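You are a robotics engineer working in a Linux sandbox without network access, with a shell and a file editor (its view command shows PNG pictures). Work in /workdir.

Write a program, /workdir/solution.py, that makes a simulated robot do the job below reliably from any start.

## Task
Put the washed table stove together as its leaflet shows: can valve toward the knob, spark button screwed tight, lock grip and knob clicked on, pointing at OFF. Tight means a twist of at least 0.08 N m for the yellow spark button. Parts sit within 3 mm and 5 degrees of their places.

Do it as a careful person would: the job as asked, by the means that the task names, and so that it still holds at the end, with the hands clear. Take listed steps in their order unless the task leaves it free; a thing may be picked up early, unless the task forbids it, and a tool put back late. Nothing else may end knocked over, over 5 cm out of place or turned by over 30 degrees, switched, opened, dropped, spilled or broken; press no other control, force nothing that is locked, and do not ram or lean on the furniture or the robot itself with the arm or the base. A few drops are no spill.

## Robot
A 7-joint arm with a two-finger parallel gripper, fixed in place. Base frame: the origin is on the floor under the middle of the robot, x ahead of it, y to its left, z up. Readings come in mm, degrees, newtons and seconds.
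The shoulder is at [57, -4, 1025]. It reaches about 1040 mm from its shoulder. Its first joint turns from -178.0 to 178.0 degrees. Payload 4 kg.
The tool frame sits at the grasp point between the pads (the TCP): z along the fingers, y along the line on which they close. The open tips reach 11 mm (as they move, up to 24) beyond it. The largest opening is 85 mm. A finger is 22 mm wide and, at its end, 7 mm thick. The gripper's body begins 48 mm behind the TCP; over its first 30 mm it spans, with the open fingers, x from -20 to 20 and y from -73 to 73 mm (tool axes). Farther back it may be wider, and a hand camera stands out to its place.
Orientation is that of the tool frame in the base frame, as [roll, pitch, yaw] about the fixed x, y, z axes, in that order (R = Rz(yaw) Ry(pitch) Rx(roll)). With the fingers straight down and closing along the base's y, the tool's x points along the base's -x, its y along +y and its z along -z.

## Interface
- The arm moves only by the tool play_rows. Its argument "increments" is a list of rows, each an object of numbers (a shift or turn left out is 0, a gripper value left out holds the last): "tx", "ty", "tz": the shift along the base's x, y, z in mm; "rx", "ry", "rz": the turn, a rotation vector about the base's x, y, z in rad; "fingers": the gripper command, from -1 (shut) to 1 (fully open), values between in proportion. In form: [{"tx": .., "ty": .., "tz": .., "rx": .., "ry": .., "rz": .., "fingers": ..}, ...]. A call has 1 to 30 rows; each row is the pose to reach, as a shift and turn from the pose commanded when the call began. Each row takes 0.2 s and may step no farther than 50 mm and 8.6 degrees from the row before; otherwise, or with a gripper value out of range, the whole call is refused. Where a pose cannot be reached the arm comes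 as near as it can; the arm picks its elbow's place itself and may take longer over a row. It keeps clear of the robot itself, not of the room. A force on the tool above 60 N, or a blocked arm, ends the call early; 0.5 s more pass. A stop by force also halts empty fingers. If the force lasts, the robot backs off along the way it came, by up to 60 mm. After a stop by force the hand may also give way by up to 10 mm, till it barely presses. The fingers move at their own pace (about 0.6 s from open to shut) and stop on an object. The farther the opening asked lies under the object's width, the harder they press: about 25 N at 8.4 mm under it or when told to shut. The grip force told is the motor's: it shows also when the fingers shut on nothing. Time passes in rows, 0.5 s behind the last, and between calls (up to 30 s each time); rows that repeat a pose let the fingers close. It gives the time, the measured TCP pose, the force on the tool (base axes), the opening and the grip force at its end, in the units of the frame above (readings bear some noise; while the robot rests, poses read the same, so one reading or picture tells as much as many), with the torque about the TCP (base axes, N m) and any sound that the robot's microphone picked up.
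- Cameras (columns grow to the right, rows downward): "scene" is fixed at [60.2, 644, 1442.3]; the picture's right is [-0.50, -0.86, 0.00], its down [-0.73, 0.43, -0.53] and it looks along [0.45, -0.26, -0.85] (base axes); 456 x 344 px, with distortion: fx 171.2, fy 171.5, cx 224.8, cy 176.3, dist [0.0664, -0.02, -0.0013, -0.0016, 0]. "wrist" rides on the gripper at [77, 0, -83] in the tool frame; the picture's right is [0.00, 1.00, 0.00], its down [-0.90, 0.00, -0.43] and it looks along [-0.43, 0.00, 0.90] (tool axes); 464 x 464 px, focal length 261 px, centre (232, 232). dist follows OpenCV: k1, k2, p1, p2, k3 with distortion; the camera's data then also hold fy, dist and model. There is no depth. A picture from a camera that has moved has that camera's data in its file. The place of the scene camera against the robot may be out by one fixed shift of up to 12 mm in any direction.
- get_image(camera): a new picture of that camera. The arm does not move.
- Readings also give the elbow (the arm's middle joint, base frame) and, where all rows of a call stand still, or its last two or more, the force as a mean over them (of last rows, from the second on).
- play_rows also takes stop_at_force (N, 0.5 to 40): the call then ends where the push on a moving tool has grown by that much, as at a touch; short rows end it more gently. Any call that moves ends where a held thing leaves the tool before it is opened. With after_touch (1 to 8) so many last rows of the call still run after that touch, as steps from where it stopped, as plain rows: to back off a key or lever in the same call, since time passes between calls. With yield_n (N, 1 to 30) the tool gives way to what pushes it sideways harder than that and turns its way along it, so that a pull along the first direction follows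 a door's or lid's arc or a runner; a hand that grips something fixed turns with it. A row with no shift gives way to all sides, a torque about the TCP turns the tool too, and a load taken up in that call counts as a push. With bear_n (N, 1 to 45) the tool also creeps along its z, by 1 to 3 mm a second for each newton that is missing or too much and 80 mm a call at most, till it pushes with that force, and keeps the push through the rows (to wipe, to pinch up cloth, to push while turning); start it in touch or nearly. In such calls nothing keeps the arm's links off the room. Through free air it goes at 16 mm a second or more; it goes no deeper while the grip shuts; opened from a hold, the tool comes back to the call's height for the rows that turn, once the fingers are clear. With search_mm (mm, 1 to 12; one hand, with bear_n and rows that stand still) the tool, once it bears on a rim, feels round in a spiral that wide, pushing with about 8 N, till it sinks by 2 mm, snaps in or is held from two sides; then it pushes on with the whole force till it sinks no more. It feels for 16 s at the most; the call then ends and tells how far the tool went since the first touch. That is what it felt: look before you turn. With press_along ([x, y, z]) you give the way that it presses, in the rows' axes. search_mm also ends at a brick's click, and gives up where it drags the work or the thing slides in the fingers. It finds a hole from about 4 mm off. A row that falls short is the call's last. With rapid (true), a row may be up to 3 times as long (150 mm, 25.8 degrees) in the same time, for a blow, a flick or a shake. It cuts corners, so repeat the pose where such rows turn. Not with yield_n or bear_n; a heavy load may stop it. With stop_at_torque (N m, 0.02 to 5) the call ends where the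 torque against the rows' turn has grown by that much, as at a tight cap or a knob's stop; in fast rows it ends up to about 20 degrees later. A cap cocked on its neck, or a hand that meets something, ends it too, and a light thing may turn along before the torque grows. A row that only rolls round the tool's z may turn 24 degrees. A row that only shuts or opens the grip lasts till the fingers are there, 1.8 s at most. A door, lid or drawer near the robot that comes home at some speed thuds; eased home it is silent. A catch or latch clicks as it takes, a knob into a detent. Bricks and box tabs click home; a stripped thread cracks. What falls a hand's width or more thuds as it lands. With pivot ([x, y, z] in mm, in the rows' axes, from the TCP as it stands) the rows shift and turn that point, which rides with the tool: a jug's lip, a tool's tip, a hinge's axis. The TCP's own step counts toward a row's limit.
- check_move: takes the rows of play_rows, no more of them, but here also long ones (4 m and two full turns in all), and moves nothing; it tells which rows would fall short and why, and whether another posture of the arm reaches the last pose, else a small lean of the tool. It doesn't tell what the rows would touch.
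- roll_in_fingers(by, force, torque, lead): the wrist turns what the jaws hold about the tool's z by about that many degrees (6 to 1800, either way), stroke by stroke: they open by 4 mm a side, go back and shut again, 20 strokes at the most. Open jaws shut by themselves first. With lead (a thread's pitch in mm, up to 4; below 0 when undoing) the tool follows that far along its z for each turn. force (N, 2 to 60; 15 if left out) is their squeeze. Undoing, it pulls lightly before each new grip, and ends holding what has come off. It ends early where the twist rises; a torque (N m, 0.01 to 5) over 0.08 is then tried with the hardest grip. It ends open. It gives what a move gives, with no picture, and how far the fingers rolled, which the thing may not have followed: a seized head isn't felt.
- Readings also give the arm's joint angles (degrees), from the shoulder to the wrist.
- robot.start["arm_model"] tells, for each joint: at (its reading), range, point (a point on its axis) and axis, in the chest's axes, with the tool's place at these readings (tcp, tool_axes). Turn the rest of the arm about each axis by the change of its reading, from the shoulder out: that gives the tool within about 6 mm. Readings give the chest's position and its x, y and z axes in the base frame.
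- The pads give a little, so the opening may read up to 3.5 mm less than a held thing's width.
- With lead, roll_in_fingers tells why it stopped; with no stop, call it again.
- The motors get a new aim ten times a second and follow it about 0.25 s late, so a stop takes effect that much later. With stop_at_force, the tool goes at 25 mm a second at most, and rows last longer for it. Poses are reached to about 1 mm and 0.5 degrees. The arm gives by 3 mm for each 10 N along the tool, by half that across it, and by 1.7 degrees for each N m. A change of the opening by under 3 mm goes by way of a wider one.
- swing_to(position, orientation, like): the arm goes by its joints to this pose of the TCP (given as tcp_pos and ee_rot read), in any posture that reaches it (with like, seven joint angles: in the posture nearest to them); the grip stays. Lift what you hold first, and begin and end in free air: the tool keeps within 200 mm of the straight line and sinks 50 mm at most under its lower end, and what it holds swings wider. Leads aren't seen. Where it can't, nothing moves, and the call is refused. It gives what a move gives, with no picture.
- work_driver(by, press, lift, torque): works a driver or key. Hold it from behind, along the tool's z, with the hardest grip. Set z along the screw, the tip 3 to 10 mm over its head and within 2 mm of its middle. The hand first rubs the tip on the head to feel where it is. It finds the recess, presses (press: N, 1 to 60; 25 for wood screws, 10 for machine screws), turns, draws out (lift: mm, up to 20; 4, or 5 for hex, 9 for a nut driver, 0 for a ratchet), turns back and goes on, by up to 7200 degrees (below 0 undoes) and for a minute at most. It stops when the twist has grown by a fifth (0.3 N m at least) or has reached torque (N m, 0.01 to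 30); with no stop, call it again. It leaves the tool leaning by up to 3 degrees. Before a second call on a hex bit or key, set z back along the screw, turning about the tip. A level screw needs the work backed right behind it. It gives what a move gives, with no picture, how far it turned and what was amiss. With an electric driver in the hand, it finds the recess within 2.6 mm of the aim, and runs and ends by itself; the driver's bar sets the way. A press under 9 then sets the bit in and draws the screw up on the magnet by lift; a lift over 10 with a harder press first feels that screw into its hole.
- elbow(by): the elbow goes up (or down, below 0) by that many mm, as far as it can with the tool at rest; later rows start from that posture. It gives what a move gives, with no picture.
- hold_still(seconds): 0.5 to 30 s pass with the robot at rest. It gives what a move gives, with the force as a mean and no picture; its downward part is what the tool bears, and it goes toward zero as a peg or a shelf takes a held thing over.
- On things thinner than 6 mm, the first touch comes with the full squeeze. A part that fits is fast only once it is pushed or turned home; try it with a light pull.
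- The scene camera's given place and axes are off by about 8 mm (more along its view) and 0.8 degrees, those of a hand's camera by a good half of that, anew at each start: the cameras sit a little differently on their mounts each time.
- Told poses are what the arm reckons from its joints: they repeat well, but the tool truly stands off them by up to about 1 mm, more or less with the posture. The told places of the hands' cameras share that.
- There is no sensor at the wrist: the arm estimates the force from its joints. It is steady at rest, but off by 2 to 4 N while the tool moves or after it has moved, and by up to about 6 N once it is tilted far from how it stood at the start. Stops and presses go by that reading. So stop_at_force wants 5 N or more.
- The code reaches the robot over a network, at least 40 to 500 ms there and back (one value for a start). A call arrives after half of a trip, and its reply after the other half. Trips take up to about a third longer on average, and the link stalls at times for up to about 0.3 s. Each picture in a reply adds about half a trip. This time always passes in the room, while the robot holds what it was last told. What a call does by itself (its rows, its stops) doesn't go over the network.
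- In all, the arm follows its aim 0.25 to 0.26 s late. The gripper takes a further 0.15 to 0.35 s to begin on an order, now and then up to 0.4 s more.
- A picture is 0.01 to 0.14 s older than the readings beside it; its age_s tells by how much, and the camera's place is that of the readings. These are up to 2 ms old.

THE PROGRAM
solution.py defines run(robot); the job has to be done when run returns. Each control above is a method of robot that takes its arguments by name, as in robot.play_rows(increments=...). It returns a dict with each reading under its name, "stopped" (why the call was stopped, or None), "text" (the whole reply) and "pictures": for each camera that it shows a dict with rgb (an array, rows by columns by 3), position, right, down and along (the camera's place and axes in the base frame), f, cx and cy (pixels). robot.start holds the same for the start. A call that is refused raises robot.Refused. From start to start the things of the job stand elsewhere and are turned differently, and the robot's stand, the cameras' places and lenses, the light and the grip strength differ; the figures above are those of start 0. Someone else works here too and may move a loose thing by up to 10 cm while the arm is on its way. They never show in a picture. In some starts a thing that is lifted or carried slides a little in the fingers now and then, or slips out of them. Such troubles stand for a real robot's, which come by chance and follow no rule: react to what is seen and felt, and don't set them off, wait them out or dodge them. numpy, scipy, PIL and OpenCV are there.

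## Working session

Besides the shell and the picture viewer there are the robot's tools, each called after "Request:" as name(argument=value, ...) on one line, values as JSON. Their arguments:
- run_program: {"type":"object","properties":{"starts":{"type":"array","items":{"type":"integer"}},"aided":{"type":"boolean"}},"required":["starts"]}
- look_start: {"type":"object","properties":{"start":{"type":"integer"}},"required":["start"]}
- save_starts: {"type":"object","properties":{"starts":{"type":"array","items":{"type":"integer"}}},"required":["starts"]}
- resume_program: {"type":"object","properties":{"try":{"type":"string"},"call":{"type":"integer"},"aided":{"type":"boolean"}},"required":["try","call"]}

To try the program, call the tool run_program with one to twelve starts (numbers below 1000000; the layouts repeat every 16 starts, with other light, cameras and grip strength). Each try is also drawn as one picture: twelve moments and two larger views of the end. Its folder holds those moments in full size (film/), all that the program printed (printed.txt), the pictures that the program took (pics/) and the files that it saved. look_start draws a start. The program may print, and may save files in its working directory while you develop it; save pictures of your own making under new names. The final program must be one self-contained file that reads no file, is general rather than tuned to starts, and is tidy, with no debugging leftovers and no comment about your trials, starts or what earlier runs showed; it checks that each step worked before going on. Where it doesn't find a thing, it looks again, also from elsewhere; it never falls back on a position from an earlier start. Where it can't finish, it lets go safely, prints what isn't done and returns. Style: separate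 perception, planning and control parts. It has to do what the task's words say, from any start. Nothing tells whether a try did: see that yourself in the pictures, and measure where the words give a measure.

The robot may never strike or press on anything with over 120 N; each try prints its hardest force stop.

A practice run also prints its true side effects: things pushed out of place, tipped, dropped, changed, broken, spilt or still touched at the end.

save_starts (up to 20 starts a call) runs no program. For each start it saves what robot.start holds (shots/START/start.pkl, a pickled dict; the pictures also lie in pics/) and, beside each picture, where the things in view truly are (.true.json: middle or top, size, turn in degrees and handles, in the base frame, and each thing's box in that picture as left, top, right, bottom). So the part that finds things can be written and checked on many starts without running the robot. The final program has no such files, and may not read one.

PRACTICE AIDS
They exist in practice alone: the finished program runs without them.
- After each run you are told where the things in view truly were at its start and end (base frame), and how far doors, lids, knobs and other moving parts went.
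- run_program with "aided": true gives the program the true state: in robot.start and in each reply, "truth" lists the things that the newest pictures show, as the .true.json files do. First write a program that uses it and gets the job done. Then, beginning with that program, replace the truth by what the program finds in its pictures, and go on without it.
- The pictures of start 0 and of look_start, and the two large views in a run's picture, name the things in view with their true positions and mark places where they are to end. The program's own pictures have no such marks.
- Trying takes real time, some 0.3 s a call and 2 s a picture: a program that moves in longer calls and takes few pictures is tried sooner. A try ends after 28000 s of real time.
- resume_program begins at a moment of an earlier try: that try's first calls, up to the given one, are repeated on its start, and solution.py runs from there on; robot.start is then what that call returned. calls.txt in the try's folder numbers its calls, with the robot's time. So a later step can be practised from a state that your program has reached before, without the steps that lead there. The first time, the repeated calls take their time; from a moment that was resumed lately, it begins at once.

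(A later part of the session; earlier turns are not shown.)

Request:
run_program(starts=[16,17,19,21,22,23,25,26,27,28,29,31], aided=true)

```text
start 16: the program ran to its end; ended at 919 s after 459 calls; force stops 0; side effects: none; picture: runs/018_start16/film.png
truly, at the start (base frame, mm): red stove case middle [446.0, 595.0, 777.0], turned -48.0 degrees; steel drip pan middle [260.0, 789.0, 749.0], turned -39.0 degrees; grey burner head middle [73.0, 751.0, 757.0], turned 56.0 degrees; brass burner cap middle [216.0, 549.0, 748.0], turned -147.0 degrees; black wind ring middle [161.0, 624.0, 753.0], turned -45.0 degrees; pot support middle [115.0, 555.0, 764.0], turned 137.0 degrees; pot support middle [412.0, 385.0, 764.0], turned 33.0 degrees; pot support middle [262.0, 479.0, 764.0], turned -30.0 degrees; pot support middle [398.0, 287.0, 764.0], turned -142.0 degrees; grey can cradle middle [625.0, 462.0, 754.0], turned -49.0 degrees; orange gas can middle [475.0, 329.0, 805.0], turned -149.0 degrees; black can cover middle [774.0, 379.0, 762.0], turned 92.0 degrees; green battery middle [301.0, 382.0, 765.0], turned 35.0 degrees; gas knob middle [438.0, 211.0, 749.0], turned 173.0 degrees; blue lock grip middle [611.0, 258.0, 752.0], turned -21.0 degrees; yellow spark button middle [536.0, 402.0, 753.0], turned -59.0 degrees
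truly, at the end (base frame, mm): red stove case middle [446.0, 595.0, 777.0], turned -48.0 degrees; steel drip pan middle [419.0, 642.0, 807.0], turned -138.0 degrees; grey burner head middle [420.0, 642.0, 815.0], turned 83.0 degrees; brass burner cap middle [420.0, 643.0, 834.0], turned 108.0 degrees; black wind ring middle [418.0, 641.0, 815.0], turned 105.0 degrees; pot support middle [486.0, 638.0, 826.0], turned -2.0 degrees; pot support middle [352.0, 645.0, 826.0], turned 178.0 degrees; pot support middle [422.0, 709.0, 826.0], turned 88.0 degrees; pot support middle [416.0, 575.0, 826.0], turned -93.0 degrees; black can cover middle [532.0, 548.0, 816.0], turned 132.0 degrees; gas knob middle [473.0, 457.0, 808.0], turned -48.0 degrees; blue lock grip middle [378.0, 530.0, 811.0], turned -110.0 degrees; yellow spark button middle [433.0, 499.0, 812.0], turned -58.0 degrees; stove leaflet middle [648.0, 726.0, 873.0], turned -48.0 degrees
#29 drip pan: it is not where it was
#192 pot support: the fingers did not get hold of it
#281 gas can: it is not where it was
#459 end: cpu 116 wall 1499 rss 291

start 17: the program ran to its end; ended at 980 s after 452 calls; force stops 0; side effects: none; picture: runs/018_start17/film.png
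truly, at the start (base frame, mm): red stove case middle [320.0, 587.0, 777.0], turned -44.0 degrees; steel drip pan middle [102.0, 811.0, 749.0], turned -44.0 degrees; grey burner head middle [-46.0, 756.0, 757.0], turned -1.0 degrees; brass burner cap middle [98.0, 509.0, 748.0], turned 43.0 degrees; black wind ring middle [2.0, 607.0, 753.0], turned -48.0 degrees; pot support middle [-136.0, 647.0, 764.0], turned -33.0 degrees; pot support middle [370.0, 286.0, 764.0], turned 84.0 degrees; pot support middle [319.0, 352.0, 764.0], turned -83.0 degrees; pot support middle [197.0, 416.0, 764.0], turned 116.0 degrees; grey can cradle middle [566.0, 463.0, 754.0], turned 137.0 degrees; orange gas can middle [483.0, 317.0, 805.0], turned -44.0 degrees; black can cover middle [673.0, 304.0, 762.0], turned -40.0 degrees; green battery middle [488.0, 167.0, 765.0], turned -118.0 degrees; gas knob middle [325.0, 229.0, 749.0], turned 122.0 degrees; blue lock grip middle [414.0, 141.0, 752.0], turned 173.0 degrees; yellow spark button middle [428.0, 260.0, 753.0], turned 178.0 degrees
truly, at the end (base frame, mm): red stove case middle [320.0, 587.0, 777.0], turned -44.0 degrees; steel drip pan middle [290.0, 633.0, 807.0], turned -134.0 degrees; grey burner head middle [291.0, 633.0, 815.0], turned 16.0 degrees; brass burner cap middle [292.0, 633.0, 834.0], turned -156.0 degrees; black wind ring middle [289.0, 633.0, 815.0], turned 117.0 degrees; pot support middle [291.0, 565.0, 826.0], turned -88.0 degrees; pot support middle [357.0, 635.0, 826.0], turned 1.0 degrees; pot support middle [288.0, 700.0, 826.0], turned 92.0 degrees; pot support middle [223.0, 632.0, 826.0], turned -179.0 degrees; black can cover middle [408.0, 545.0, 816.0], turned -44.0 degrees; gas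 knob middle [357.0, 452.0, 808.0], turned -45.0 degrees; blue lock grip middle [257.0, 518.0, 811.0], turned 173.0 degrees; yellow spark button middle [313.0, 491.0, 812.0], turned -179.0 degrees; stove leaflet middle [485.0, 797.0, 873.0], turned -52.0 degrees
#452 end: cpu 123 wall 1613 rss 290

start 19: the program ran to its end; ended at 710 s after 396 calls; force stops 0; side effects: none; picture: runs/018_start19/film.png
truly, at the start (base frame, mm): red stove case middle [450.0, 584.0, 777.0], turned -44.0 degrees; steel drip pan middle [316.0, 839.0, 749.0], turned 130.0 degrees; grey burner head middle [45.0, 672.0, 757.0], turned 50.0 degrees; brass burner cap middle [245.0, 522.0, 748.0], turned -15.0 degrees; black wind ring middle [220.0, 681.0, 753.0], turned -65.0 degrees; pot support middle [212.0, 462.0, 764.0], turned -61.0 degrees; pot support middle [128.0, 557.0, 764.0], turned -78.0 degrees; pot support middle [382.0, 385.0, 764.0], turned 150.0 degrees; pot support middle [469.0, 336.0, 764.0], turned -134.0 degrees; grey can cradle middle [642.0, 423.0, 754.0], turned -44.0 degrees; orange gas can middle [550.0, 319.0, 805.0], turned 79.0 degrees; black can cover middle [764.0, 359.0, 762.0], turned -60.0 degrees; green battery middle [416.0, 250.0, 765.0], turned 20.0 degrees; gas knob middle [474.0, 266.0, 749.0], turned -130.0 degrees; blue lock grip middle [638.0, 230.0, 752.0], turned -90.0 degrees; yellow spark button middle [494.0, 191.0, 753.0], turned -61.0 degrees
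truly, at the end (base frame, mm): red stove case middle [450.0, 584.0, 777.0], turned -44.0 degrees; steel drip pan middle [422.0, 630.0, 807.0], turned 45.0 degrees; grey burner head middle [421.0, 630.0, 815.0], turned -114.0 degrees; brass burner cap middle [421.0, 630.0, 834.0], turned -134.0 degrees; black wind ring middle [421.0, 630.0, 815.0], turned -20.0 degrees; pot support middle [488.0, 631.0, 826.0], turned 0.0 degrees; pot support middle [355.0, 630.0, 826.0], turned -180.0 degrees; pot support middle [422.0, 697.0, 826.0], turned 90.0 degrees; pot support middle [422.0, 564.0, 826.0], turned -90.0 degrees; black can cover middle [538.0, 542.0, 816.0], turned -44.0 degrees; green battery middle [416.0, 250.0, 765.0], turned 20.0 degrees; gas knob middle [485.0, 449.0, 808.0], turned -46.0 degrees; blue lock grip middle [386.0, 516.0, 811.0], turned 180.0 degrees; yellow spark button middle [442.0, 488.0, 812.0], turned -59.0 degrees; stove leaflet middle [681.0, 730.0, 873.0], turned -53.0 degrees; stained membrane filter middle [739.0, 187.0, 816.0], turned -45.0 degrees
#396 end: cpu 60 wall 1243 rss 356

start 21: the program ran to its end; ended at 748 s after 419 calls; force stops 0; side effects: none; picture: runs/018_start21/film.png
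truly, at the start (base frame, mm): red stove case middle [500.0, 500.0, 777.0], turned -45.0 degrees; steel drip pan middle [324.0, 724.0, 749.0], turned -42.0 degrees; grey burner head middle [132.0, 665.0, 757.0], turned 50.0 degrees; brass burner cap middle [306.0, 429.0, 748.0], turned 56.0 degrees; black wind ring middle [214.0, 542.0, 753.0], turned -45.0 degrees; pot support middle [387.0, 399.0, 764.0], turned 140.0 degrees; pot support middle [279.0, 603.0, 764.0], turned 144.0 degrees; pot support middle [368.0, 356.0, 764.0], turned -54.0 degrees; pot support middle [725.0, 156.0, 764.0], turned -150.0 degrees; grey can cradle middle [691.0, 320.0, 754.0], turned -35.0 degrees; orange gas can middle [599.0, 238.0, 805.0], turned 42.0 degrees; black can cover middle [890.0, 374.0, 762.0], turned -86.0 degrees; green battery middle [485.0, 299.0, 765.0], turned -76.0 degrees; gas knob middle [588.0, 151.0, 749.0], turned -51.0 degrees; blue lock grip middle [649.0, 186.0, 752.0], turned -24.0 degrees; yellow spark button middle [640.0, 120.0, 753.0], turned -51.0 degrees
truly, at the end (base frame, mm): red stove case middle [500.0, 500.0, 777.0], turned -45.0 degrees; steel drip pan middle [473.0, 546.0, 807.0], turned -45.0 degrees; grey burner head middle [472.0, 547.0, 815.0], turned 79.0 degrees; brass burner cap middle [472.0, 547.0, 834.0], turned 85.0 degrees; black wind ring middle [472.0, 545.0, 815.0], turned 105.0 degrees; pot support middle [406.0, 546.0, 826.0], turned 180.0 degrees; pot support middle [473.0, 613.0, 826.0], turned 90.0 degrees; pot support middle [539.0, 546.0, 826.0], turned 0.0 degrees; pot support middle [473.0, 479.0, 826.0], turned -91.0 degrees; black can cover middle [588.0, 457.0, 816.0], turned -45.0 degrees; gas knob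 middle [534.0, 364.0, 808.0], turned -45.0 degrees; blue lock grip middle [436.0, 433.0, 811.0], turned -24.0 degrees; yellow spark button middle [491.0, 404.0, 812.0], turned -50.0 degrees; stove leaflet middle [679.0, 714.0, 873.0], turned -42.0 degrees; stained membrane filter middle [810.0, 117.0, 816.0], turned -45.0 degrees
#419 end: cpu 88 wall 1291 rss 303

start 22: the program ran to its end; ended at 811 s after 428 calls; force stops 0; side effects: none; picture: runs/018_start22/film.png
truly, at the start (base frame, mm): red stove case middle [281.0, 534.0, 777.0], turned -44.0 degrees; steel drip pan middle [72.0, 750.0, 749.0], turned 31.0 degrees; grey burner head middle [-83.0, 598.0, 757.0], turned 168.0 degrees; brass burner cap middle [178.0, 373.0, 748.0], turned -171.0 degrees; black wind ring middle [74.0, 429.0, 753.0], turned -141.0 degrees; pot support middle [139.0, 320.0, 764.0], turned -48.0 degrees; pot support middle [231.0, 244.0, 764.0], turned 137.0 degrees; pot support middle [509.0, 172.0, 764.0], turned -175.0 degrees; pot support middle [415.0, 137.0, 764.0], turned -76.0 degrees; grey can cradle middle [491.0, 373.0, 754.0], turned -44.0 degrees; orange gas can middle [376.0, 246.0, 805.0], turned -45.0 degrees; black can cover middle [607.0, 264.0, 762.0], turned -43.0 degrees; green battery middle [268.0, 255.0, 765.0], turned -146.0 degrees; gas knob middle [315.0, 189.0, 749.0], turned -177.0 degrees; blue lock grip middle [459.0, 270.0, 752.0], turned 162.0 degrees; yellow spark button middle [421.0, 54.0, 753.0], turned 77.0 degrees
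truly, at the end (base frame, mm): red stove case middle [281.0, 534.0, 777.0], turned -44.0 degrees; steel drip pan middle [251.0, 580.0, 807.0], turned -44.0 degrees; grey burner head middle [252.0, 580.0, 815.0], turned 166.0 degrees; brass burner cap middle [252.0, 579.0, 834.0], turned -173.0 degrees; black wind ring middle [251.0, 580.0, 815.0], turned -124.0 degrees; pot support middle [317.0, 581.0, 826.0], turned 1.0 degrees; pot support middle [252.0, 513.0, 826.0], turned -89.0 degrees; pot support middle [183.0, 578.0, 826.0], turned -180.0 degrees; pot support middle [250.0, 647.0, 826.0], turned 91.0 degrees; black can cover middle [370.0, 493.0, 816.0], turned -44.0 degrees; gas knob middle [317.0, 399.0, 808.0], turned -45.0 degrees; blue lock grip middle [217.0, 465.0, 811.0], turned 72.0 degrees; yellow spark button middle [274.0, 437.0, 812.0], turned 139.0 degrees; stove leaflet middle [568.0, 601.0, 873.0], turned -51.0 degrees
#428 end: cpu 83 wall 1394 rss 290

start 23: the program ran to its end; ended at 450 s after 291 calls; force stops 0; side effects: st support3 on the floor; picture: runs/018_start23/film.png
truly, at the start (base frame, mm): red stove case middle [365.0, 571.0, 777.0], turned -48.0 degrees; steel drip pan middle [185.0, 804.0, 749.0], turned -51.0 degrees; grey burner head middle [37.0, 720.0, 762.0], turned -116.0 degrees; brass burner cap middle [140.0, 547.0, 748.0], turned 55.0 degrees; black wind ring middle [60.0, 601.0, 753.0], turned -50.0 degrees; pot support middle [91.0, 493.0, 764.0], turned 151.0 degrees; pot support middle [221.0, 459.0, 764.0], turned -59.0 degrees; pot support middle [358.0, 272.0, 764.0], turned -146.0 degrees; pot support middle [202.0, 379.0, 764.0], turned 137.0 degrees; grey can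 cradle middle [540.0, 393.0, 754.0], turned -42.0 degrees; orange gas can middle [421.0, 338.0, 805.0], turned -129.0 degrees; black can cover middle [709.0, 331.0, 762.0], turned 13.0 degrees; green battery middle [566.0, 302.0, 765.0], turned -180.0 degrees; gas knob middle [344.0, 359.0, 749.0], turned 47.0 degrees; blue lock grip middle [553.0, 205.0, 752.0], turned -61.0 degrees; yellow spark button middle [496.0, 290.0, 753.0], turned 35.0 degrees
truly, at the end (base frame, mm): red stove case middle [365.0, 571.0, 777.0], turned -48.0 degrees; steel drip pan middle [340.0, 620.0, 807.0], turned -138.0 degrees; grey burner head middle [340.0, 618.0, 815.0], turned 41.0 degrees; brass burner cap middle [340.0, 618.0, 834.0], turned -141.0 degrees; black wind ring middle [340.0, 620.0, 815.0], turned -109.0 degrees; pot support middle [344.0, 687.0, 826.0], turned 87.0 degrees; pot support middle [406.0, 616.0, 826.0], turned -4.0 degrees; pot support middle [358.0, 272.0, 764.0], turned -146.0 degrees; grey can cradle middle [540.0, 393.0, 754.0], turned -42.0 degrees; orange gas can middle [421.0, 338.0, 805.0], turned -129.0 degrees; black can cover middle [709.0, 331.0, 762.0], turned 13.0 degrees; green battery middle [566.0, 302.0, 765.0], turned -180.0 degrees; gas knob middle [344.0, 359.0, 749.0], turned 47.0 degrees; blue lock grip middle [553.0, 205.0, 752.0], turned -61.0 degrees; yellow spark button middle [496.0, 290.0, 753.0], turned 35.0 degrees; drying stand middle [55.0, 764.0, 750.0], turned -40.0 degrees
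ere; nothing moved
#224 pot support: the robot refused: it found no way there; nothing moved
#224 pot support: the robot refused: it found no way there; nothing moved
#224 pot support: the robot refused: it found no way there; nothing moved
#224 pot support: the robot refused: it found no way there; nothing moved
#224 pot support: the robot refused: it found no way there; nothing moved
#224 pot support: the robot refused: it found no way there; nothing moved
#224 pot support: the robot refused: it found no way there; nothing moved
#224 pot support: the robot refused: it found no way there; nothing moved
#224 pot support: the robot refused: it found no way there; nothing moved
#224 pot support: the robot refused: it found no way there; nothing moved
#224 pot support: the robot refused: it found no way there; nothing moved
#224 pot support: the robot refused: it found no way there; nothing moved
#224 pot support: the robot refused: it found no way there; nothing moved
#224 pot support: the robot refused: it found no way there; nothing moved
#224 pot support: the robot refused: it found no way there; nothing moved
#224 pot support: the robot refused: it found no way there; nothing moved
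#224 FAILED the pot support could not be fitted
#224 can cradle: the robot refused: it found no way there; nothing moved
#227 can cradle: the robot refused: it found no way there; nothing moved
#227 can cradle: the robot refused: it found no way there; nothing moved
#230 can cradle: the robot refused: it found no way there; nothing moved
#230 can cradle: the robot refused: it found no way there; nothing moved
#233 can cradle: the robot refused: it found no way there; nothing moved
#233 can cradle: the robot refused: it found no way there; nothing moved
#236 can cradle: the robot refused: it found no way there; nothing moved
#236 can cradle: the robot refused: it found no way there; nothing moved
#239 can cradle: the robot refused: it found no way there; nothing moved
#239 can cradle: the robot refused: it found no way there; nothing moved
#242 can cradle: the robot refused: it found no way there; nothing moved
#242 can cradle: the robot refused: it found no way there; nothing moved
#245 can cradle: the robot refused: it found no way there; nothing moved
#245 can cradle: the robot refused: it found no way there; nothing moved
#248 can cradle: the robot refused: it found no way there; nothing moved
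#248 FAILED the can cradle could not be fitted
#248 end: cpu 75 wall 892 rss 312

start 25: the program ran to its end; ended at 910 s after 482 calls; force stops 0; side effects: none; picture: runs/018_start25/film.png
truly, at the start (base frame, mm): red stove case middle [333.0, 548.0, 777.0], turned -40.0 degrees; steel drip pan middle [173.0, 771.0, 749.0], turned -51.0 degrees; grey burner head middle [-57.0, 607.0, 757.0], turned 119.0 degrees; brass burner cap middle [128.0, 476.0, 748.0], turned -103.0 degrees; black wind ring middle [59.0, 547.0, 753.0], turned -43.0 degrees; pot support middle [317.0, 329.0, 764.0], turned -9.0 degrees; pot support middle [174.0, 405.0, 764.0], turned 90.0 degrees; pot support middle [265.0, 263.0, 764.0], turned 120.0 degrees; pot support middle [478.0, 214.0, 764.0], turned -32.0 degrees; grey can cradle middle [516.0, 414.0, 754.0], turned -36.0 degrees; orange gas can middle [417.0, 276.0, 805.0], turned -60.0 degrees; black can cover middle [598.0, 322.0, 762.0], turned -45.0 degrees; green battery middle [457.0, 84.0, 765.0], turned 36.0 degrees; gas knob middle [372.0, 201.0, 749.0], turned -78.0 degrees; blue lock grip middle [709.0, 324.0, 752.0], turned -86.0 degrees; yellow spark button middle [483.0, 125.0, 753.0], turned -17.0 degrees
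truly, at the end (base frame, mm): red stove case middle [333.0, 548.0, 777.0], turned -40.0 degrees; steel drip pan middle [301.0, 592.0, 807.0], turned -130.0 degrees; grey burner head middle [302.0, 592.0, 815.0], turned 119.0 degrees; brass burner cap middle [302.0, 592.0, 834.0], turned -104.0 degrees; black wind ring middle [302.0, 593.0, 815.0], turned 18.0 degrees; pot support middle [368.0, 597.0, 826.0], turned 5.0 degrees; pot support middle [234.0, 587.0, 826.0], turned -175.0 degrees; pot support middle [307.0, 525.0, 826.0], turned -85.0 degrees; pot support middle [296.0, 659.0, 826.0], turned 95.0 degrees; black can cover middle [425.0, 513.0, 816.0], turned -40.0 degrees; gas knob middle [379.0, 416.0, 808.0], turned -41.0 degrees; blue lock grip middle [275.0, 476.0, 811.0], turned -40.0 degrees; yellow spark button middle [333.0, 451.0, 812.0], turned -17.0 degrees; stove leaflet middle [527.0, 764.0, 873.0], turned -40.0 degrees
#282 gas can: it slipped out of the fingers
#482 end: cpu 136 wall 1524 rss 291

start 26: the program ran to its end; ended at 779 s after 435 calls; force stops 0; side effects: none; picture: runs/018_start26/film.png
truly, at the start (base frame, mm): red stove case middle [409.0, 402.0, 777.0], turned -45.0 degrees; steel drip pan middle [173.0, 638.0, 749.0], turned 39.0 degrees; grey burner head middle [43.0, 533.0, 762.0], turned -20.0 degrees; brass burner cap middle [192.0, 368.0, 748.0], turned -46.0 degrees; black wind ring middle [132.0, 448.0, 753.0], turned -47.0 degrees; pot support middle [118.0, 358.0, 764.0], turned -44.0 degrees; pot support middle [323.0, 229.0, 764.0], turned -124.0 degrees; pot support middle [360.0, 118.0, 764.0], turned -173.0 degrees; pot support middle [227.0, 291.0, 764.0], turned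 -90.0 degrees; grey can cradle middle [642.0, 297.0, 754.0], turned -51.0 degrees; orange gas can middle [469.0, 111.0, 805.0], turned -61.0 degrees; black can cover middle [713.0, 160.0, 762.0], turned 48.0 degrees; green battery middle [280.0, 182.0, 765.0], turned -37.0 degrees; gas knob middle [418.0, 178.0, 749.0], turned 59.0 degrees; yellow spark button middle [461.0, 10.0, 753.0], turned 34.0 degrees; drying stand middle [43.0, 533.0, 750.0], turned -20.0 degrees
truly, at the end (base frame, mm): red stove case middle [409.0, 402.0, 777.0], turned -45.0 degrees; steel drip pan middle [381.0, 448.0, 807.0], turned -45.0 degrees; grey burner head middle [381.0, 448.0, 815.0], turned -21.0 degrees; brass burner cap middle [381.0, 449.0, 834.0], turned -47.0 degrees; black wind ring middle [381.0, 448.0, 815.0], turned 164.0 degrees; pot support middle [382.0, 516.0, 826.0], turned 89.0 degrees; pot support middle [449.0, 448.0, 826.0], turned 0.0 degrees; pot support middle [381.0, 382.0, 826.0], turned -90.0 degrees; pot support middle [314.0, 448.0, 826.0], turned 180.0 degrees; black can cover middle [497.0, 358.0, 816.0], turned 135.0 degrees; gas knob middle [442.0, 266.0, 808.0], turned -45.0 degrees; blue lock grip middle [344.0, 335.0, 811.0], turned -93.0 degrees; yellow spark button middle [400.0, 306.0, 812.0], turned 36.0 degrees; stove leaflet middle [556.0, 646.0, 873.0], turned -39.0 degrees; stained membrane filter middle [704.0, 11.0, 816.0], turned -45.0 degrees
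#435 end: cpu 68 wall 1311 rss 289

start 27: the program ran to its end; ended at 937 s after 455 calls; force stops 0; side effects: none; picture: runs/018_start27/film.png
truly, at the start (base frame, mm): red stove case middle [427.0, 560.0, 777.0], turned -48.0 degrees; steel drip pan middle [270.0, 799.0, 749.0], turned -142.0 degrees; grey burner head middle [30.0, 651.0, 757.0], turned -160.0 degrees; brass burner cap middle [206.0, 506.0, 748.0], turned -19.0 degrees; black wind ring middle [152.0, 621.0, 753.0], turned -151.0 degrees; pot support middle [368.0, 340.0, 764.0], turned 37.0 degrees; pot support middle [315.0, 454.0, 764.0], turned -48.0 degrees; pot support middle [270.0, 414.0, 764.0], turned 117.0 degrees; pot support middle [328.0, 371.0, 764.0], turned -132.0 degrees; grey can cradle middle [638.0, 395.0, 754.0], turned -44.0 degrees; orange gas can middle [528.0, 330.0, 805.0], turned -65.0 degrees; black can cover middle [768.0, 339.0, 762.0], turned 125.0 degrees; green battery middle [638.0, 560.0, 765.0], turned 54.0 degrees; gas knob middle [412.0, 261.0, 749.0], turned 102.0 degrees; blue lock grip middle [574.0, 210.0, 752.0], turned -136.0 degrees; yellow spark button middle [657.0, 214.0, 753.0], turned 125.0 degrees
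truly, at the end (base frame, mm): red stove case middle [427.0, 560.0, 777.0], turned -48.0 degrees; steel drip pan middle [401.0, 608.0, 807.0], turned 131.0 degrees; grey burner head middle [402.0, 608.0, 815.0], turned 101.0 degrees; brass burner cap middle [403.0, 608.0, 834.0], turned -176.0 degrees; black wind ring middle [400.0, 608.0, 815.0], turned 13.0 degrees; pot support middle [396.0, 541.0, 826.0], turned -94.0 degrees; pot support middle [405.0, 676.0, 826.0], turned 86.0 degrees; pot support middle [333.0, 613.0, 826.0], turned 176.0 degrees; pot support middle [467.0, 605.0, 826.0], turned -4.0 degrees; black can cover middle [512.0, 511.0, 816.0], turned 132.0 degrees; gas knob middle [453.0, 422.0, 808.0], turned -49.0 degrees; blue lock grip middle [359.0, 497.0, 811.0], turned 134.0 degrees; yellow spark button middle [413.0, 464.0, 812.0], turned 123.0 degrees; stove leaflet middle [674.0, 730.0, 873.0], turned -43.0 degrees; stained membrane filter middle [739.0, 187.0, 816.0], turned -45.0 degrees
#53 burner head: it is not where it was
#455 end: cpu 67 wall 1501 rss 291

start 28: the program ran to its end; ended at 771 s after 409 calls; force stops 0; side effects: none; picture: runs/018_start28/film.png
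truly, at the start (base frame, mm): red stove case middle [402.0, 563.0, 777.0], turned -47.0 degrees; steel drip pan middle [230.0, 789.0, 749.0], turned -47.0 degrees; grey burner head middle [44.0, 682.0, 762.0], turned -30.0 degrees; brass burner cap middle [182.0, 462.0, 748.0], turned -90.0 degrees; black wind ring middle [153.0, 618.0, 753.0], turned 43.0 degrees; pot support middle [263.0, 437.0, 764.0], turned 5.0 degrees; pot support middle [261.0, 358.0, 764.0], turned -65.0 degrees; pot support middle [481.0, 208.0, 764.0], turned 24.0 degrees; pot support middle [228.0, 510.0, 764.0], turned 144.0 degrees; grey can cradle middle [574.0, 439.0, 754.0], turned -45.0 degrees; orange gas can middle [458.0, 304.0, 805.0], turned 149.0 degrees; black can cover middle [714.0, 332.0, 762.0], turned 31.0 degrees; green battery middle [570.0, 226.0, 765.0], turned 122.0 degrees; gas knob middle [349.0, 274.0, 749.0], turned -148.0 degrees; blue lock grip middle [562.0, 309.0, 752.0], turned -130.0 degrees; yellow spark button middle [635.0, 185.0, 753.0], turned -130.0 degrees
truly, at the end (base frame, mm): red stove case middle [402.0, 563.0, 777.0], turned -47.0 degrees; steel drip pan middle [376.0, 609.0, 807.0], turned -47.0 degrees; grey burner head middle [376.0, 611.0, 815.0], turned -168.0 degrees; brass burner cap middle [375.0, 611.0, 834.0], turned -90.0 degrees; black wind ring middle [375.0, 609.0, 815.0], turned -93.0 degrees; pot support middle [309.0, 612.0, 826.0], turned 178.0 degrees; pot support middle [442.0, 606.0, 826.0], turned -2.0 degrees; pot support middle [373.0, 541.0, 826.0], turned -92.0 degrees; pot support middle [379.0, 675.0, 826.0], turned 88.0 degrees; black can cover middle [489.0, 517.0, 816.0], turned 133.0 degrees; gas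 knob middle [431.0, 426.0, 808.0], turned -47.0 degrees; blue lock grip middle [335.0, 498.0, 811.0], turned 140.0 degrees; yellow spark button middle [390.0, 467.0, 812.0], turned -131.0 degrees; stove leaflet middle [586.0, 723.0, 873.0], turned -44.0 degrees
#409 end: cpu 56 wall 1320 rss 291

start 29: the program ran to its end; ended at 863 s after 406 calls; force stops 0; side effects: none; picture: runs/018_start29/film.png
truly, at the start (base frame, mm): red stove case middle [407.0, 624.0, 777.0], turned -39.0 degrees; steel drip pan middle [217.0, 847.0, 749.0], turned -53.0 degrees; grey burner head middle [35.0, 723.0, 757.0], turned 130.0 degrees; brass burner cap middle [165.0, 513.0, 748.0], turned -106.0 degrees; black wind ring middle [124.0, 662.0, 753.0], turned -44.0 degrees; pot support middle [247.0, 544.0, 764.0], turned 17.0 degrees; pot support middle [350.0, 422.0, 764.0], turned 21.0 degrees; pot support middle [269.0, 448.0, 764.0], turned -89.0 degrees; pot support middle [500.0, 217.0, 764.0], turned -85.0 degrees; grey can cradle middle [594.0, 488.0, 754.0], turned -47.0 degrees; orange gas can middle [492.0, 336.0, 805.0], turned -90.0 degrees; black can cover middle [771.0, 456.0, 762.0], turned 79.0 degrees; green battery middle [540.0, 171.0, 765.0], turned 131.0 degrees; gas knob middle [391.0, 353.0, 749.0], turned -28.0 degrees; blue lock grip middle [638.0, 314.0, 752.0], turned 124.0 degrees; yellow spark button middle [424.0, 267.0, 753.0], turned -6.0 degrees
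truly, at the end (base frame, mm): red stove case middle [407.0, 624.0, 777.0], turned -39.0 degrees; steel drip pan middle [374.0, 666.0, 807.0], turned -130.0 degrees; grey burner head middle [374.0, 666.0, 815.0], turned -11.0 degrees; brass burner cap middle [374.0, 667.0, 834.0], turned 166.0 degrees; black wind ring middle [374.0, 666.0, 815.0], turned -179.0 degrees; pot support middle [368.0, 734.0, 826.0], turned 96.0 degrees; pot support middle [306.0, 661.0, 826.0], turned -174.0 degrees; pot support middle [440.0, 673.0, 826.0], turned 6.0 degrees; pot support middle [380.0, 600.0, 826.0], turned -85.0 degrees; black can cover middle [498.0, 590.0, 816.0], turned 141.0 degrees; gas knob middle [455.0, 492.0, 808.0], turned -39.0 degrees; blue lock grip middle [350.0, 550.0, 811.0], turned 35.0 degrees; yellow spark button middle [409.0, 527.0, 812.0], turned -3.0 degrees; stove leaflet middle [561.0, 854.0, 873.0], turned -53.0 degrees
#406 end: cpu 64 wall 1438 rss 291

start 31: the program ran to its end; ended at 1282 s after 661 calls; force stops 0; side effects: none; picture: runs/018_start31/film.png
truly, at the start (base frame, mm): red stove case middle [451.0, 513.0, 777.0], turned -40.0 degrees; steel drip pan middle [261.0, 733.0, 749.0], turned 46.0 degrees; grey burner head middle [112.0, 682.0, 757.0], turned -27.0 degrees; brass burner cap middle [365.0, 301.0, 748.0], turned 13.0 degrees; black wind ring middle [174.0, 561.0, 753.0], turned 81.0 degrees; pot support middle [86.0, 508.0, 764.0], turned -50.0 degrees; pot support middle [203.0, 441.0, 764.0], turned 0.0 degrees; pot support middle [331.0, 361.0, 764.0], turned -127.0 degrees; pot support middle [497.0, 143.0, 764.0], turned -129.0 degrees; grey can cradle middle [617.0,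 373.0, 754.0], turned -45.0 degrees; orange gas can middle [498.0, 259.0, 805.0], turned 31.0 degrees; black can cover middle [680.0, 235.0, 762.0], turned -159.0 degrees; green battery middle [580.0, 132.0, 765.0], turned 137.0 degrees; gas knob middle [441.0, 168.0, 749.0], turned -124.0 degrees; blue lock grip middle [590.0, 175.0, 752.0], turned 29.0 degrees; yellow spark button middle [588.0, 61.0, 753.0], turned -126.0 degrees
truly, at the end (base frame, mm): red stove case middle [451.0, 512.0, 777.0], turned -40.0 degrees; steel drip pan middle [419.0, 556.0, 807.0], turned -40.0 degrees; grey burner head middle [419.0, 556.0, 815.0], turned 8.0 degrees; brass burner cap middle [419.0, 556.0, 834.0], turned 162.0 degrees; black wind ring middle [418.0, 557.0, 815.0], turned 173.0 degrees; pot support middle [413.0, 622.0, 826.0], turned 95.0 degrees; pot support middle [351.0, 549.0, 826.0], turned -175.0 degrees; pot support middle [485.0, 561.0, 826.0], turned 6.0 degrees; pot support middle [425.0, 489.0, 826.0], turned -85.0 degrees; black can cover middle [541.0, 476.0, 816.0], turned 140.0 degrees; gas knob middle [496.0, 380.0, 808.0], turned -40.0 degrees; blue lock grip middle [392.0, 440.0, 811.0], turned -61.0 degrees; yellow spark button middle [450.0, 416.0, 812.0], turned -69.0 degrees; stove leaflet middle [572.0, 771.0, 873.0], turned -38.0 degrees; stained membrane filter middle [739.0, 117.0, 816.0], turned -45.0 degrees
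#262 pot support: it does not go in
#380 pot support: it does not go in
#661 end: cpu 134 wall 2033 rss 308
```

```bash
cd /workdir; awk '{print}' tmp/mon.log | sed -n '1~8p'; echo; grep -h MOUNT runs/018*/log.txt | cut -c1-200; echo; grep -n -v "^ #\|^   [a-z]\|^  insert" runs/018_start19/log.txt | cut -c1-220
```

```text
MOUNT [ 0.   5.  -3.6 -0.7 -0.   0. ] case [446.6 594.2 739.8   0.    0.  -47.8] bias [0.7, -0.4, -0.0] lost []
MOUNT [ 2.2 -3.8 -3.6 -0.5 -0.4 -0.2] case [319.7 586.5 740.1   0.    0.  -43.7] bias [0.08, -0.65, 0.38] lost []
MOUNT [ 2.9 -3.9 -9.6  0.   0.1 -0.5] case [449.  585.1 740.1   0.    0.  -44.6] bias [-0.56, 0.56, 0.11] lost ['battery']
MOUNT [ 0.6  1.3 -2.9 -0.2  0.   0.3] case [499.4 498.6 740.    0.    0.  -45.2] bias [0.6, -0.15, 0.03] lost ['lock grip']
MOUNT [ 0.8 -2.4  5.3 -0.1  0.3  0.3] case [280.3 534.5 738.9   0.    0.  -43.9] bias [-0.5, 0.04, -0.07] lost []
MOUNT [-0.3  0.4  2.1 -0.4 -0.4 -0.3] case [364.6 571.3 740.6   0.    0.  -48. ] bias [-0.43, 0.04, -0.15] lost []
MOUNT [ 5.9  0.9 -9.9  0.2 -0.2 -0.1] case [334.4 547.8 739.9   0.    0.  -40.4] bias [0.68, -0.16, -0.53] lost ['gas can']
MOUNT [-2.8 -2.2  9.1  0.2 -0.1 -0.3] case [409.5 402.  739.6   0.    0.  -45.3] bias [0.39, -0.44, -0.16] lost []
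MOUNT [-5.9 -2.  -7.4 -0.1 -0.2 -0.2] case [426.9 559.7 739.5   0.    0.  -48.3] bias [0.26, -0.66, 0.06] lost []
MOUNT [-1.7  3.7 -0.2 -0.1  0.1 -0.4] case [401.8 562.8 739.5   0.    0.  -47. ] bias [-0.21, -0.27, -0.13] lost []
MOUNT [-1.6 -0.1  6.6  0.  -0.   0.3] case [406.6 624.6 739.4   0.    0.  -38.9] bias [-0.01, 0.73, 0.3] lost []
MOUNT [ -6.5   0.3 -15.4   0.4  -0.2  -0.1] case [450.4 511.8 740.2   0.    0.  -40.3] bias [-0.47, -0.01, 0.3] lost []

26:MOUNT [ 2.9 -3.9 -9.6  0.   0.1 -0.5] case [449.  585.1 740.1   0.    0.  -44.6] bias [-0.56, 0.56, 0.11] lost ['battery']
27:PLAN #25 drip pan 0s cost 1.1 grip 0.8 w79/85 lean 35>35 tilt 0>0 drop 0  [-273.9, 87.8, 8.9]
66:PLAN #50 burner head 4s cost 0.7 grip 0.4 w53.5/71.5 lean 25>25 tilt 0>0 drop 0  [-350.4, -221.2, 16.9]
107:PLAN #77 burner cap 2s cost 0.1 grip 0.1 w51.5/69.5 lean 10>10 tilt 0>0 drop 0  [-102.1, -188.1, 8.0]
129:   REFIT burner head False [0.0, 1.0] [0.0, 0.0, 0.0, 0.0, 0.0, 0.0] err [-0.6, 0.2, -0.0] tilt 0.0/0
135:   REFIT burner head False [0.0, 1.0] [0.0, 0.0, 0.0, 0.0, 0.0, 0.0] err [-0.5, 0.1, -0.0] tilt 0.0/0
148:PLAN #102 wind ring 7s cost 0.3 grip 0.0 w2.6/22 lean 5>5 tilt 0>0 drop 4  [-231.1, -92.4, 13.0]
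187:PLAN #125 pot support 1s cost 0.4 grip 0.4 w11.5/29.5 lean 25>25 tilt 0>0 drop 0  [91.7, -189.7, 24.0]
201:   REFIT pot support False [0.44, 1.0] [0.1, -0.1, 0.0, 0.0, -0.0, -0.1] err [0.1, 0.1, 0.1] tilt 0.0/0
228:  INSERT pot support True 8 calls
236:PLAN #156 pot support 0s cost 0.6 grip 0.6 w11.5/29.5 lean 30>30 tilt 0>0 drop 0  [-84.4, -255.1, 24.0]
275:PLAN #179 pot support 0s cost 0.1 grip 0.0 w11.5/29.5 lean 5>5 tilt 0>0 drop 0  [-209.7, -244.7, 24.0]
313:PLAN #201 pot support 0s cost 0.1 grip 0.0 w11.5/29.5 lean 0>0 tilt 0>0 drop 0  [188.3, -163.4, 24.0]
351:PLAN #223 can cradle 3s cost 1.3 grip 0.5 w12/30 lean 5>5 tilt 0>0 drop 8  [250.5, 20.6, 13.6]
388:PLAN #246 gas can 5s cost 0.8 grip 0.0 w65/85 lean 70>20 tilt 0>90 drop 10  [257.8, -118.5, 64.8]
426:PLAN #270 can cover 0s cost 0.3 grip 0.2 w12/30 lean 20>20 tilt 0>0 drop 0  [382.3, 60.1, 22.5]
461:  SEEK #292
462:  REVIEW #292
472:   RECOVER battery True 4s seats [np.float64(0.42)] [(0.07, 90), (0.07, 90), (0.07, 90), (0.01, 81), (0.01, 32), (0.01, 94)] at [61.7, -74.2, 55.3] err [25.4, 238.9, 30.4] tilt 0.0/0
480:PLAN #300 spark button 1s cost 0.0 grip 0.0 w27.6/45.6 lean 0>0 tilt 0>0 drop 0  [306.8, -249.7, 13.5]
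522:  INSERT spark button True 11 calls
538:   SITS spark button False [0.69, 1.0] [0.4, 0.1] [0.83, 1.0] [2.9, 2.3] err [-0.3, 0.6, 0.1] tilt 0.0/0
539:PLAN #342 lock grip 1s cost 0.0 grip 0.0 w19.6/37.6 lean 5>5 tilt 0>0 drop 0  [382.6, -120.2, 12.3]
577:PLAN #366 gas knob 2s cost 0.5 grip 0.1 w34/52 lean 15>15 tilt 0>0 drop 0  [241.3, -210.2, 9.2]
614:  REVIEW #389
631:end: cpu 60 wall 1243 rss 356awk: fatal: cannot open file `tmp/mon.log' for reading: No such file or directory
```

```bash
cd /workdir && grep -n "PLAN" runs/018_start23/log.txt | cut -c1-200 | head -12; awk '/PLAN #1[5-9][0-9]|PLAN #2/{f=1} f' runs/018_start23/log.txt | cut -c1-200 | head -90
```

```text
27:PLAN #25 drip pan 0s cost 0.5 grip 0.4 w79/85 lean 25>25 tilt 0>0 drop 0  [-294.8, 22.1, 8.9]
63:PLAN #47 burner head 2s cost 0.1 grip 0.1 w53.5/71.5 lean 10>10 tilt 0>0 drop 0  [-330.7, -145.4, 21.9]
93:PLAN #67 burner head 1s cost 0.5 grip 0.4 w53.5/71.5 lean 30>25 tilt 50>0 drop 0  [-256.2, -111.7, 18.3]
129:PLAN #89 burner cap 1s cost 0.0 grip 0.0 w51.5/69.5 lean 5>5 tilt 0>0 drop 0  [-132.2, -184.0, 8.0]
170:PLAN #114 wind ring 10s cost 0.3 grip 0.0 w2.6/22 lean 5>5 tilt 0>0 drop 4  [-226.4, -207.9, 13.0]
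210:PLAN #138 pot support 1s cost 0.1 grip 0.1 w11.5/29.5 lean 15>15 tilt 0>0 drop 0  [-124.6, -255.7, 24.0]
248:PLAN #160 pot support 1s cost 0.1 grip 0.1 w11.5/29.5 lean 15>15 tilt 0>0 drop 0  [-13.1, -183.1, 24.0]
286:PLAN #182 pot support 1s cost 2.2 grip 0.6 w11.5/29.5 lean 30>30 tilt 0>0 drop 0  [34.7, -249.1, 24.0]
451:PLAN #224 can cradle 3s cost 0.7 grip 0.0 w76/85 lean 5>5 tilt 0>0 drop 8  [248.8, 11.1, 13.6]
461:PLAN #227 can cradle 3s cost 0.7 grip 0.0 w76/85 lean 5>5 tilt 0>0 drop 8  [248.8, 11.1, 13.6]
471:PLAN #230 can cradle 4s cost 0.7 grip 0.0 w76/85 lean 5>5 tilt 0>0 drop 8  [248.8, 11.1, 13.6]
481:PLAN #233 can cradle 4s cost 0.7 grip 0.0 w76/85 lean 5>5 tilt 0>0 drop 8  [248.8, 11.1, 13.6]
PLAN #25 drip pan 0s cost 0.5 grip 0.4 w79/85 lean 25>25 tilt 0>0 drop 0  [-294.8, 22.1, 8.9]
 #26 play_5 t=62 z=899.8 F=[-1.1 -0.8 -0.3] w=85.2/0.1 q3=-8  
 #27 pic
   refit drip pan True [0.77, 1.0] [0.0, -0.6, 0.0, 0.0, 0.0, 0.0] err [-0.8, 0.8, 0.5] tilt 0.0/0
 #28 play_6 t=64 z=785.4 F=[ 0.2 -1.3  0.1] w=85.2/0.1 q3=-7  
 #29 pic
   refit drip pan True [0.75, 1.0] [0.3, 0.0, 0.0, 0.0, 0.0, -0.0] err [-0.6, 1.0, 0.5] tilt 0.0/0
 #30 play_2 t=65 z=779.9 F=[-0.4 -3.3 -0.4] w=85.2/0.0 q3=-7  
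 #31 play_5 t=67 z=760.1 F=[ 0.5 -2.3  0.6] w=85.2/0.0 q3=-6  
 #32 play_3 t=68 z=761.9 F=[ 0.3 -2.7  2.1] w=80.0/38.7 q3=-6  
 #33 pic
   refit drip pan True [0.7, 1.0] [0.6, 0.8, 0.0, 0.0, -0.1, -0.1] err [-0.7, -0.0, 0.5] tilt 0.1/0
 #34 play_4 t=70 z=774.8 F=[ 1.5 -0.1 -2.8] w=80.0/38.5 q3=-6  
 #35 play_2 t=71 z=786.7 F=[ 0.2  0.1 -2.1] w=80.0/39.0 q3=-6  
 #36 play_16 t=75 z=851.6 F=[-0.2 -2.1 -1.3] w=80.0/38.0 q3=17  
 #37 pic
   SLID n=422 0.70/0.82 [0.5, 0.2, -1.0] 0.1deg over seat [0.2, 0.2, 33.1] err [0.1, 0.0, 1.6] tilt 0.1/0
   refit stove case True [0.61, 1.0] [0.4, 0.1, 0.0, 0.0, 0.0, -0.0] err [-0.4, 0.3, 3.5] tilt 0.0/0
   refit stove case True [0.61, 1.0] [0.4, 0.1, 0.0, 0.0, 0.0, -0.0] err [-0.1, 0.0, 3.5] tilt 0.0/0
 #38 play_2 t=77 z=847.5 F=[ 0.7 -2.  -1.2] w=80.0/38.1 q3=17  
 #39 pic
   held n=422 0.82/0.82 [0.0, -0.0, 0.0] 0.0deg over seat [0.3, 0.1, 28.5] err [-0.5, -0.3, 1.0] tilt 0.2/0
   refit stove case True [0.63, 0.33] [0.0, 0.2, 0.0, 0.0, 0.0, -0.1] err [-0.4, 0.3, 3.5] tilt 0.0/0
   refit stove case True [0.64, 0.72] [0.3, 0.1, 0.0, 0.0, 0.0, -0.1] err [-0.1, 0.1, 3.5] tilt 0.0/0
 #40 play_2 t=78 z=837.9 F=[ 0.5 -1.8 -1.2] w=80.0/38.4 q3=17  
 #41 play_15 t=82 z=819.5 F=[-2.2 -2.1  2.3] w=80.0/39.0 q3=17  
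 #42 pic
   held n=422 0.80/0.79 [-0.0, 0.0, -0.0] 0.2deg over seat [0.6, 0.9, 0.9] err [-1.1, -0.4, 1.4] tilt 0.2/0
  insert drip pan True 2 calls
 #43 play_3 t=84 z=817.9 F=[-1.8 -0.4  3. ] w=84.4/1.1 q3=17  
 #44 play_4 t=86 z=832.0 F=[-0.8 -0.4  0.7] w=84.4/0.0 q3=17  
 #45 play_4 t=87 z=900.5 F=[-0.8 -1.4  0.8] w=84.4/0.0 q3=17  
 #46 play_3 t=89 z=900.4 F=[-0.4 -1.7  0.7] w=84.4/0.0 q3=17  
 #47 pic
   refit stove case True [0.68, 1.0] [-0.2, 0.0, 0.0, 0.0, 0.0, -0.1] err [-0.1, 0.2, 3.5] tilt 0.0/0
   sits drip pan True [0.78, 1.0] [1.1, 0.1] [0.78, 1.0] [1.1, 0.3] err [-0.8, -1.2, 0.5] tilt 0.0/0
PLAN #47 burner head 2s cost 0.1 grip 0.1 w53.5/71.5 lean 10>10 tilt 0>0 drop 0  [-330.7, -145.4, 21.9]
 #48 play_23 t=96 z=897.9 F=[-0.3 -1.2  0.8] w=71.2/0.1 q3=-23  
 #49 swing t=98 z=898.0 F=[-1.3 -0.4  0. ] w=71.2/0.0 q3=-2  
 #50 pic
   refit burner head True [0.69, 1.0] [0.1, 0.5, 0.0, 0.0, 0.0, 0.0] err [-0.8, 0.4, 0.5] tilt 0.0/0
 #51 play_5 t=100 z=809.4 F=[-1.3 -1.2  0. ] w=71.2/0.0 q3=-2  
 #52 pic
   refit burner head True [0.72, 1.0] [0.3, 0.1, 0.0, 0.0, 0.0, 0.0] err [-0.5, 0.3, 0.5] tilt 0.0/0
 #53 play_2 t=102 z=802.7 F=[-1.  -1.   0.1] w=71.2/0.0 q3=-2  
 #54 play_5 t=103 z=784.4 F=[-1.  -1.4  0.1] w=71.2/0.0 q3=-3  
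 #55 play_3 t=106 z=784.5 F=[-0.8 -1.3  0.1] w=54.0/38.5 q3=-3  
 #56 pic
   refit burner head True [0.71, 1.0] [-0.6, 0.4, 0.2, -0.1, 0.5, -0.0] err [-0.5, 1.0, 0.7] tilt 0.5/0
 #57 play_4 t=107 z=800.6 F=[-1.4 -1.6 -1.8] w=54.0/0.4 q3=-3  
 #58 play_2 t=109 z=803.5 F=[-1.7 -1.2 -0.8] w=0.0/31.3 q3=-3 stopped in row 2: the held thing left the tool; the commanded pose is  
burner head: it slipped out of the fingers
  LET_GO #58
 #59 play_3 t=111 z=804.0 F=[-1.5 -1.2 -1. ] w=58.4/0.1 q3=-3  
 #60 play_4 t=112 z=819.4 F=[-1.1 -0.7 -1.7] w=58.4/0.0 q3=-3  
 #61 play_5 t=114 z=906.1 F=[-0.3 -0.7 -0.4] w=58.4/0.0 q3=-3  
  REVIEW #61
 #62 play_11 t=117 z=939.5 F=[ 1.   0.7 -0.4] w=85.2/0.1 q3=20  
 #63 pic
 #64 play_8 t=119 z=949.1 F=[-1.9  0.2 -0.5] w=85.2/0.0 q3=3  
 #65 pic
 #66 play_8 t=122 z=939.4 F=[-0.4  0.1 -0.5] w=85.2/0.0 q3=-8  
 #67 pic
   RECOVER burner head True 2s seats [np.float64(0.38)] [(0.66, 50), (0.66, 50), (-0.56, 3)] at [-256.2, -111.7, 18.3] err [-0.4, 0.3, 1.9] tilt 50.0/50
   refit wind ring True [0.63, 1.0] [0.0, 0.2, 0.0, 0.0, 0.0, 0.0] err [-0.7, -0.0, 0.6] tilt 0.0/0
   refit burner head True [0.61, 1.0] [0.0, 0.0, 0.0, 0.0, -0.0, -0.0] err [-0.4, 0.3, 1.9] tilt 50.0/50
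PLAN #67 burner head 1s cost 0.5 grip 0.4 w53.5/71.5 lean 30>25 tilt 50>0 drop 0  [-256.2, -111.7, 18.3]
 #68 play_7 t=127 z=917.6 F=[-2.   0.5 -0.6] w=71.2/0.0 q3=-6  
 #69 pic
   refit burner head True [0.67, 1.0] [-0.3, -0.3, -0.4, -0.3, 0.0, 0.2] err [-0.6, 0.8, 1.9] tilt 50.0/50
 #70 play_5 t=129 z=820.7 F=[-0.7 -1.2 -0.7] w=71.2/0.0 q3=-10  
 #71 pic
   refit burner head True [0.69, 1.0] [0.1, 0.2, 0.1, -0.1, -0.0, 0.0] err [-0.4, 0.7, 1.9] tilt 50.0/50
 #72 play_2 t=131 z=816.0 F=[-0.3 -1.4  0.8] w=71.2/0.2 q3=-10  
 #73 play_10 t=133 z=777.8 F=[-1.4 -0.7  0.6] w=71.2/0.1 q3=-12  
 #74 play_3 t=135 z=777.9 F=[-0.9 -1.7  0.4] w=54.0/38.9 q3=-12  
 #75 pic
   refit burner head True [0.62, 0.98] [0.1, 0.4, 0.2, 0.1, 0.0, -0.1] err [-1.1, 0.5, 1.9] tilt 50.0/50
 #76 play_4 t=137 z=793.5 F=[-1.3 -1.6 -1.7] w=54.0/38.4 q3=-12  
 #77 play_3 t=138 z=822.9 F=[-0.5 -0.2  0. ] w=54.0/38.4 q3=-9  
 #78 play_23 t=144 z=869.0 F=[-1.5  0.2  0.1] w=54.0/38.6 q3=0  
 #79 pic
   held n=225 0.65/0.64 [0.0, -0.0, 0.0] 0.0deg over seat [0.6, 0.2, 33.3] err [-1.2, -0.0, 1.8] tilt 0.1/1
   refit stove case True [0.75, 1.0] [-0.2, -0.1, 0.0, 0.0, 0.0, 0.1] err [-0.1, 0.2, 3.5] tilt 0.0/0
   refit stove case True [0.75, 1.0] [-0.2, -0.1, 0.0, 0.0, 0.0, 0.1] err [-0.3, 0.2, 3.5] tilt 0.0/0
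 #80 play_2 t=145 z=864.3 F=[-1.5  0.1  0.9] w=54.0/38.5 q3=0  
 #81 pic
   held n=225 0.66/0.66 [-0.0, -0.0, 0.0] 0.0deg over seat [-0.8, -0.2, 28.3] err [-0.8, 0.6, 0.7] tilt 0.1/1
   refit stove case True [0.77, 1.0] [-0.4, -0.1, 0.0, 0.0, 0.0, 0.0] err [-0.1, 0.2, 3.5] tilt 0.0/0
   refit stove case True [0.77, 1.0] [-0.3, -0.1, 0.0, 0.0, 0.0, 0.1] err [-0.4, 0.3, 3.5] tilt 0.0/0
```

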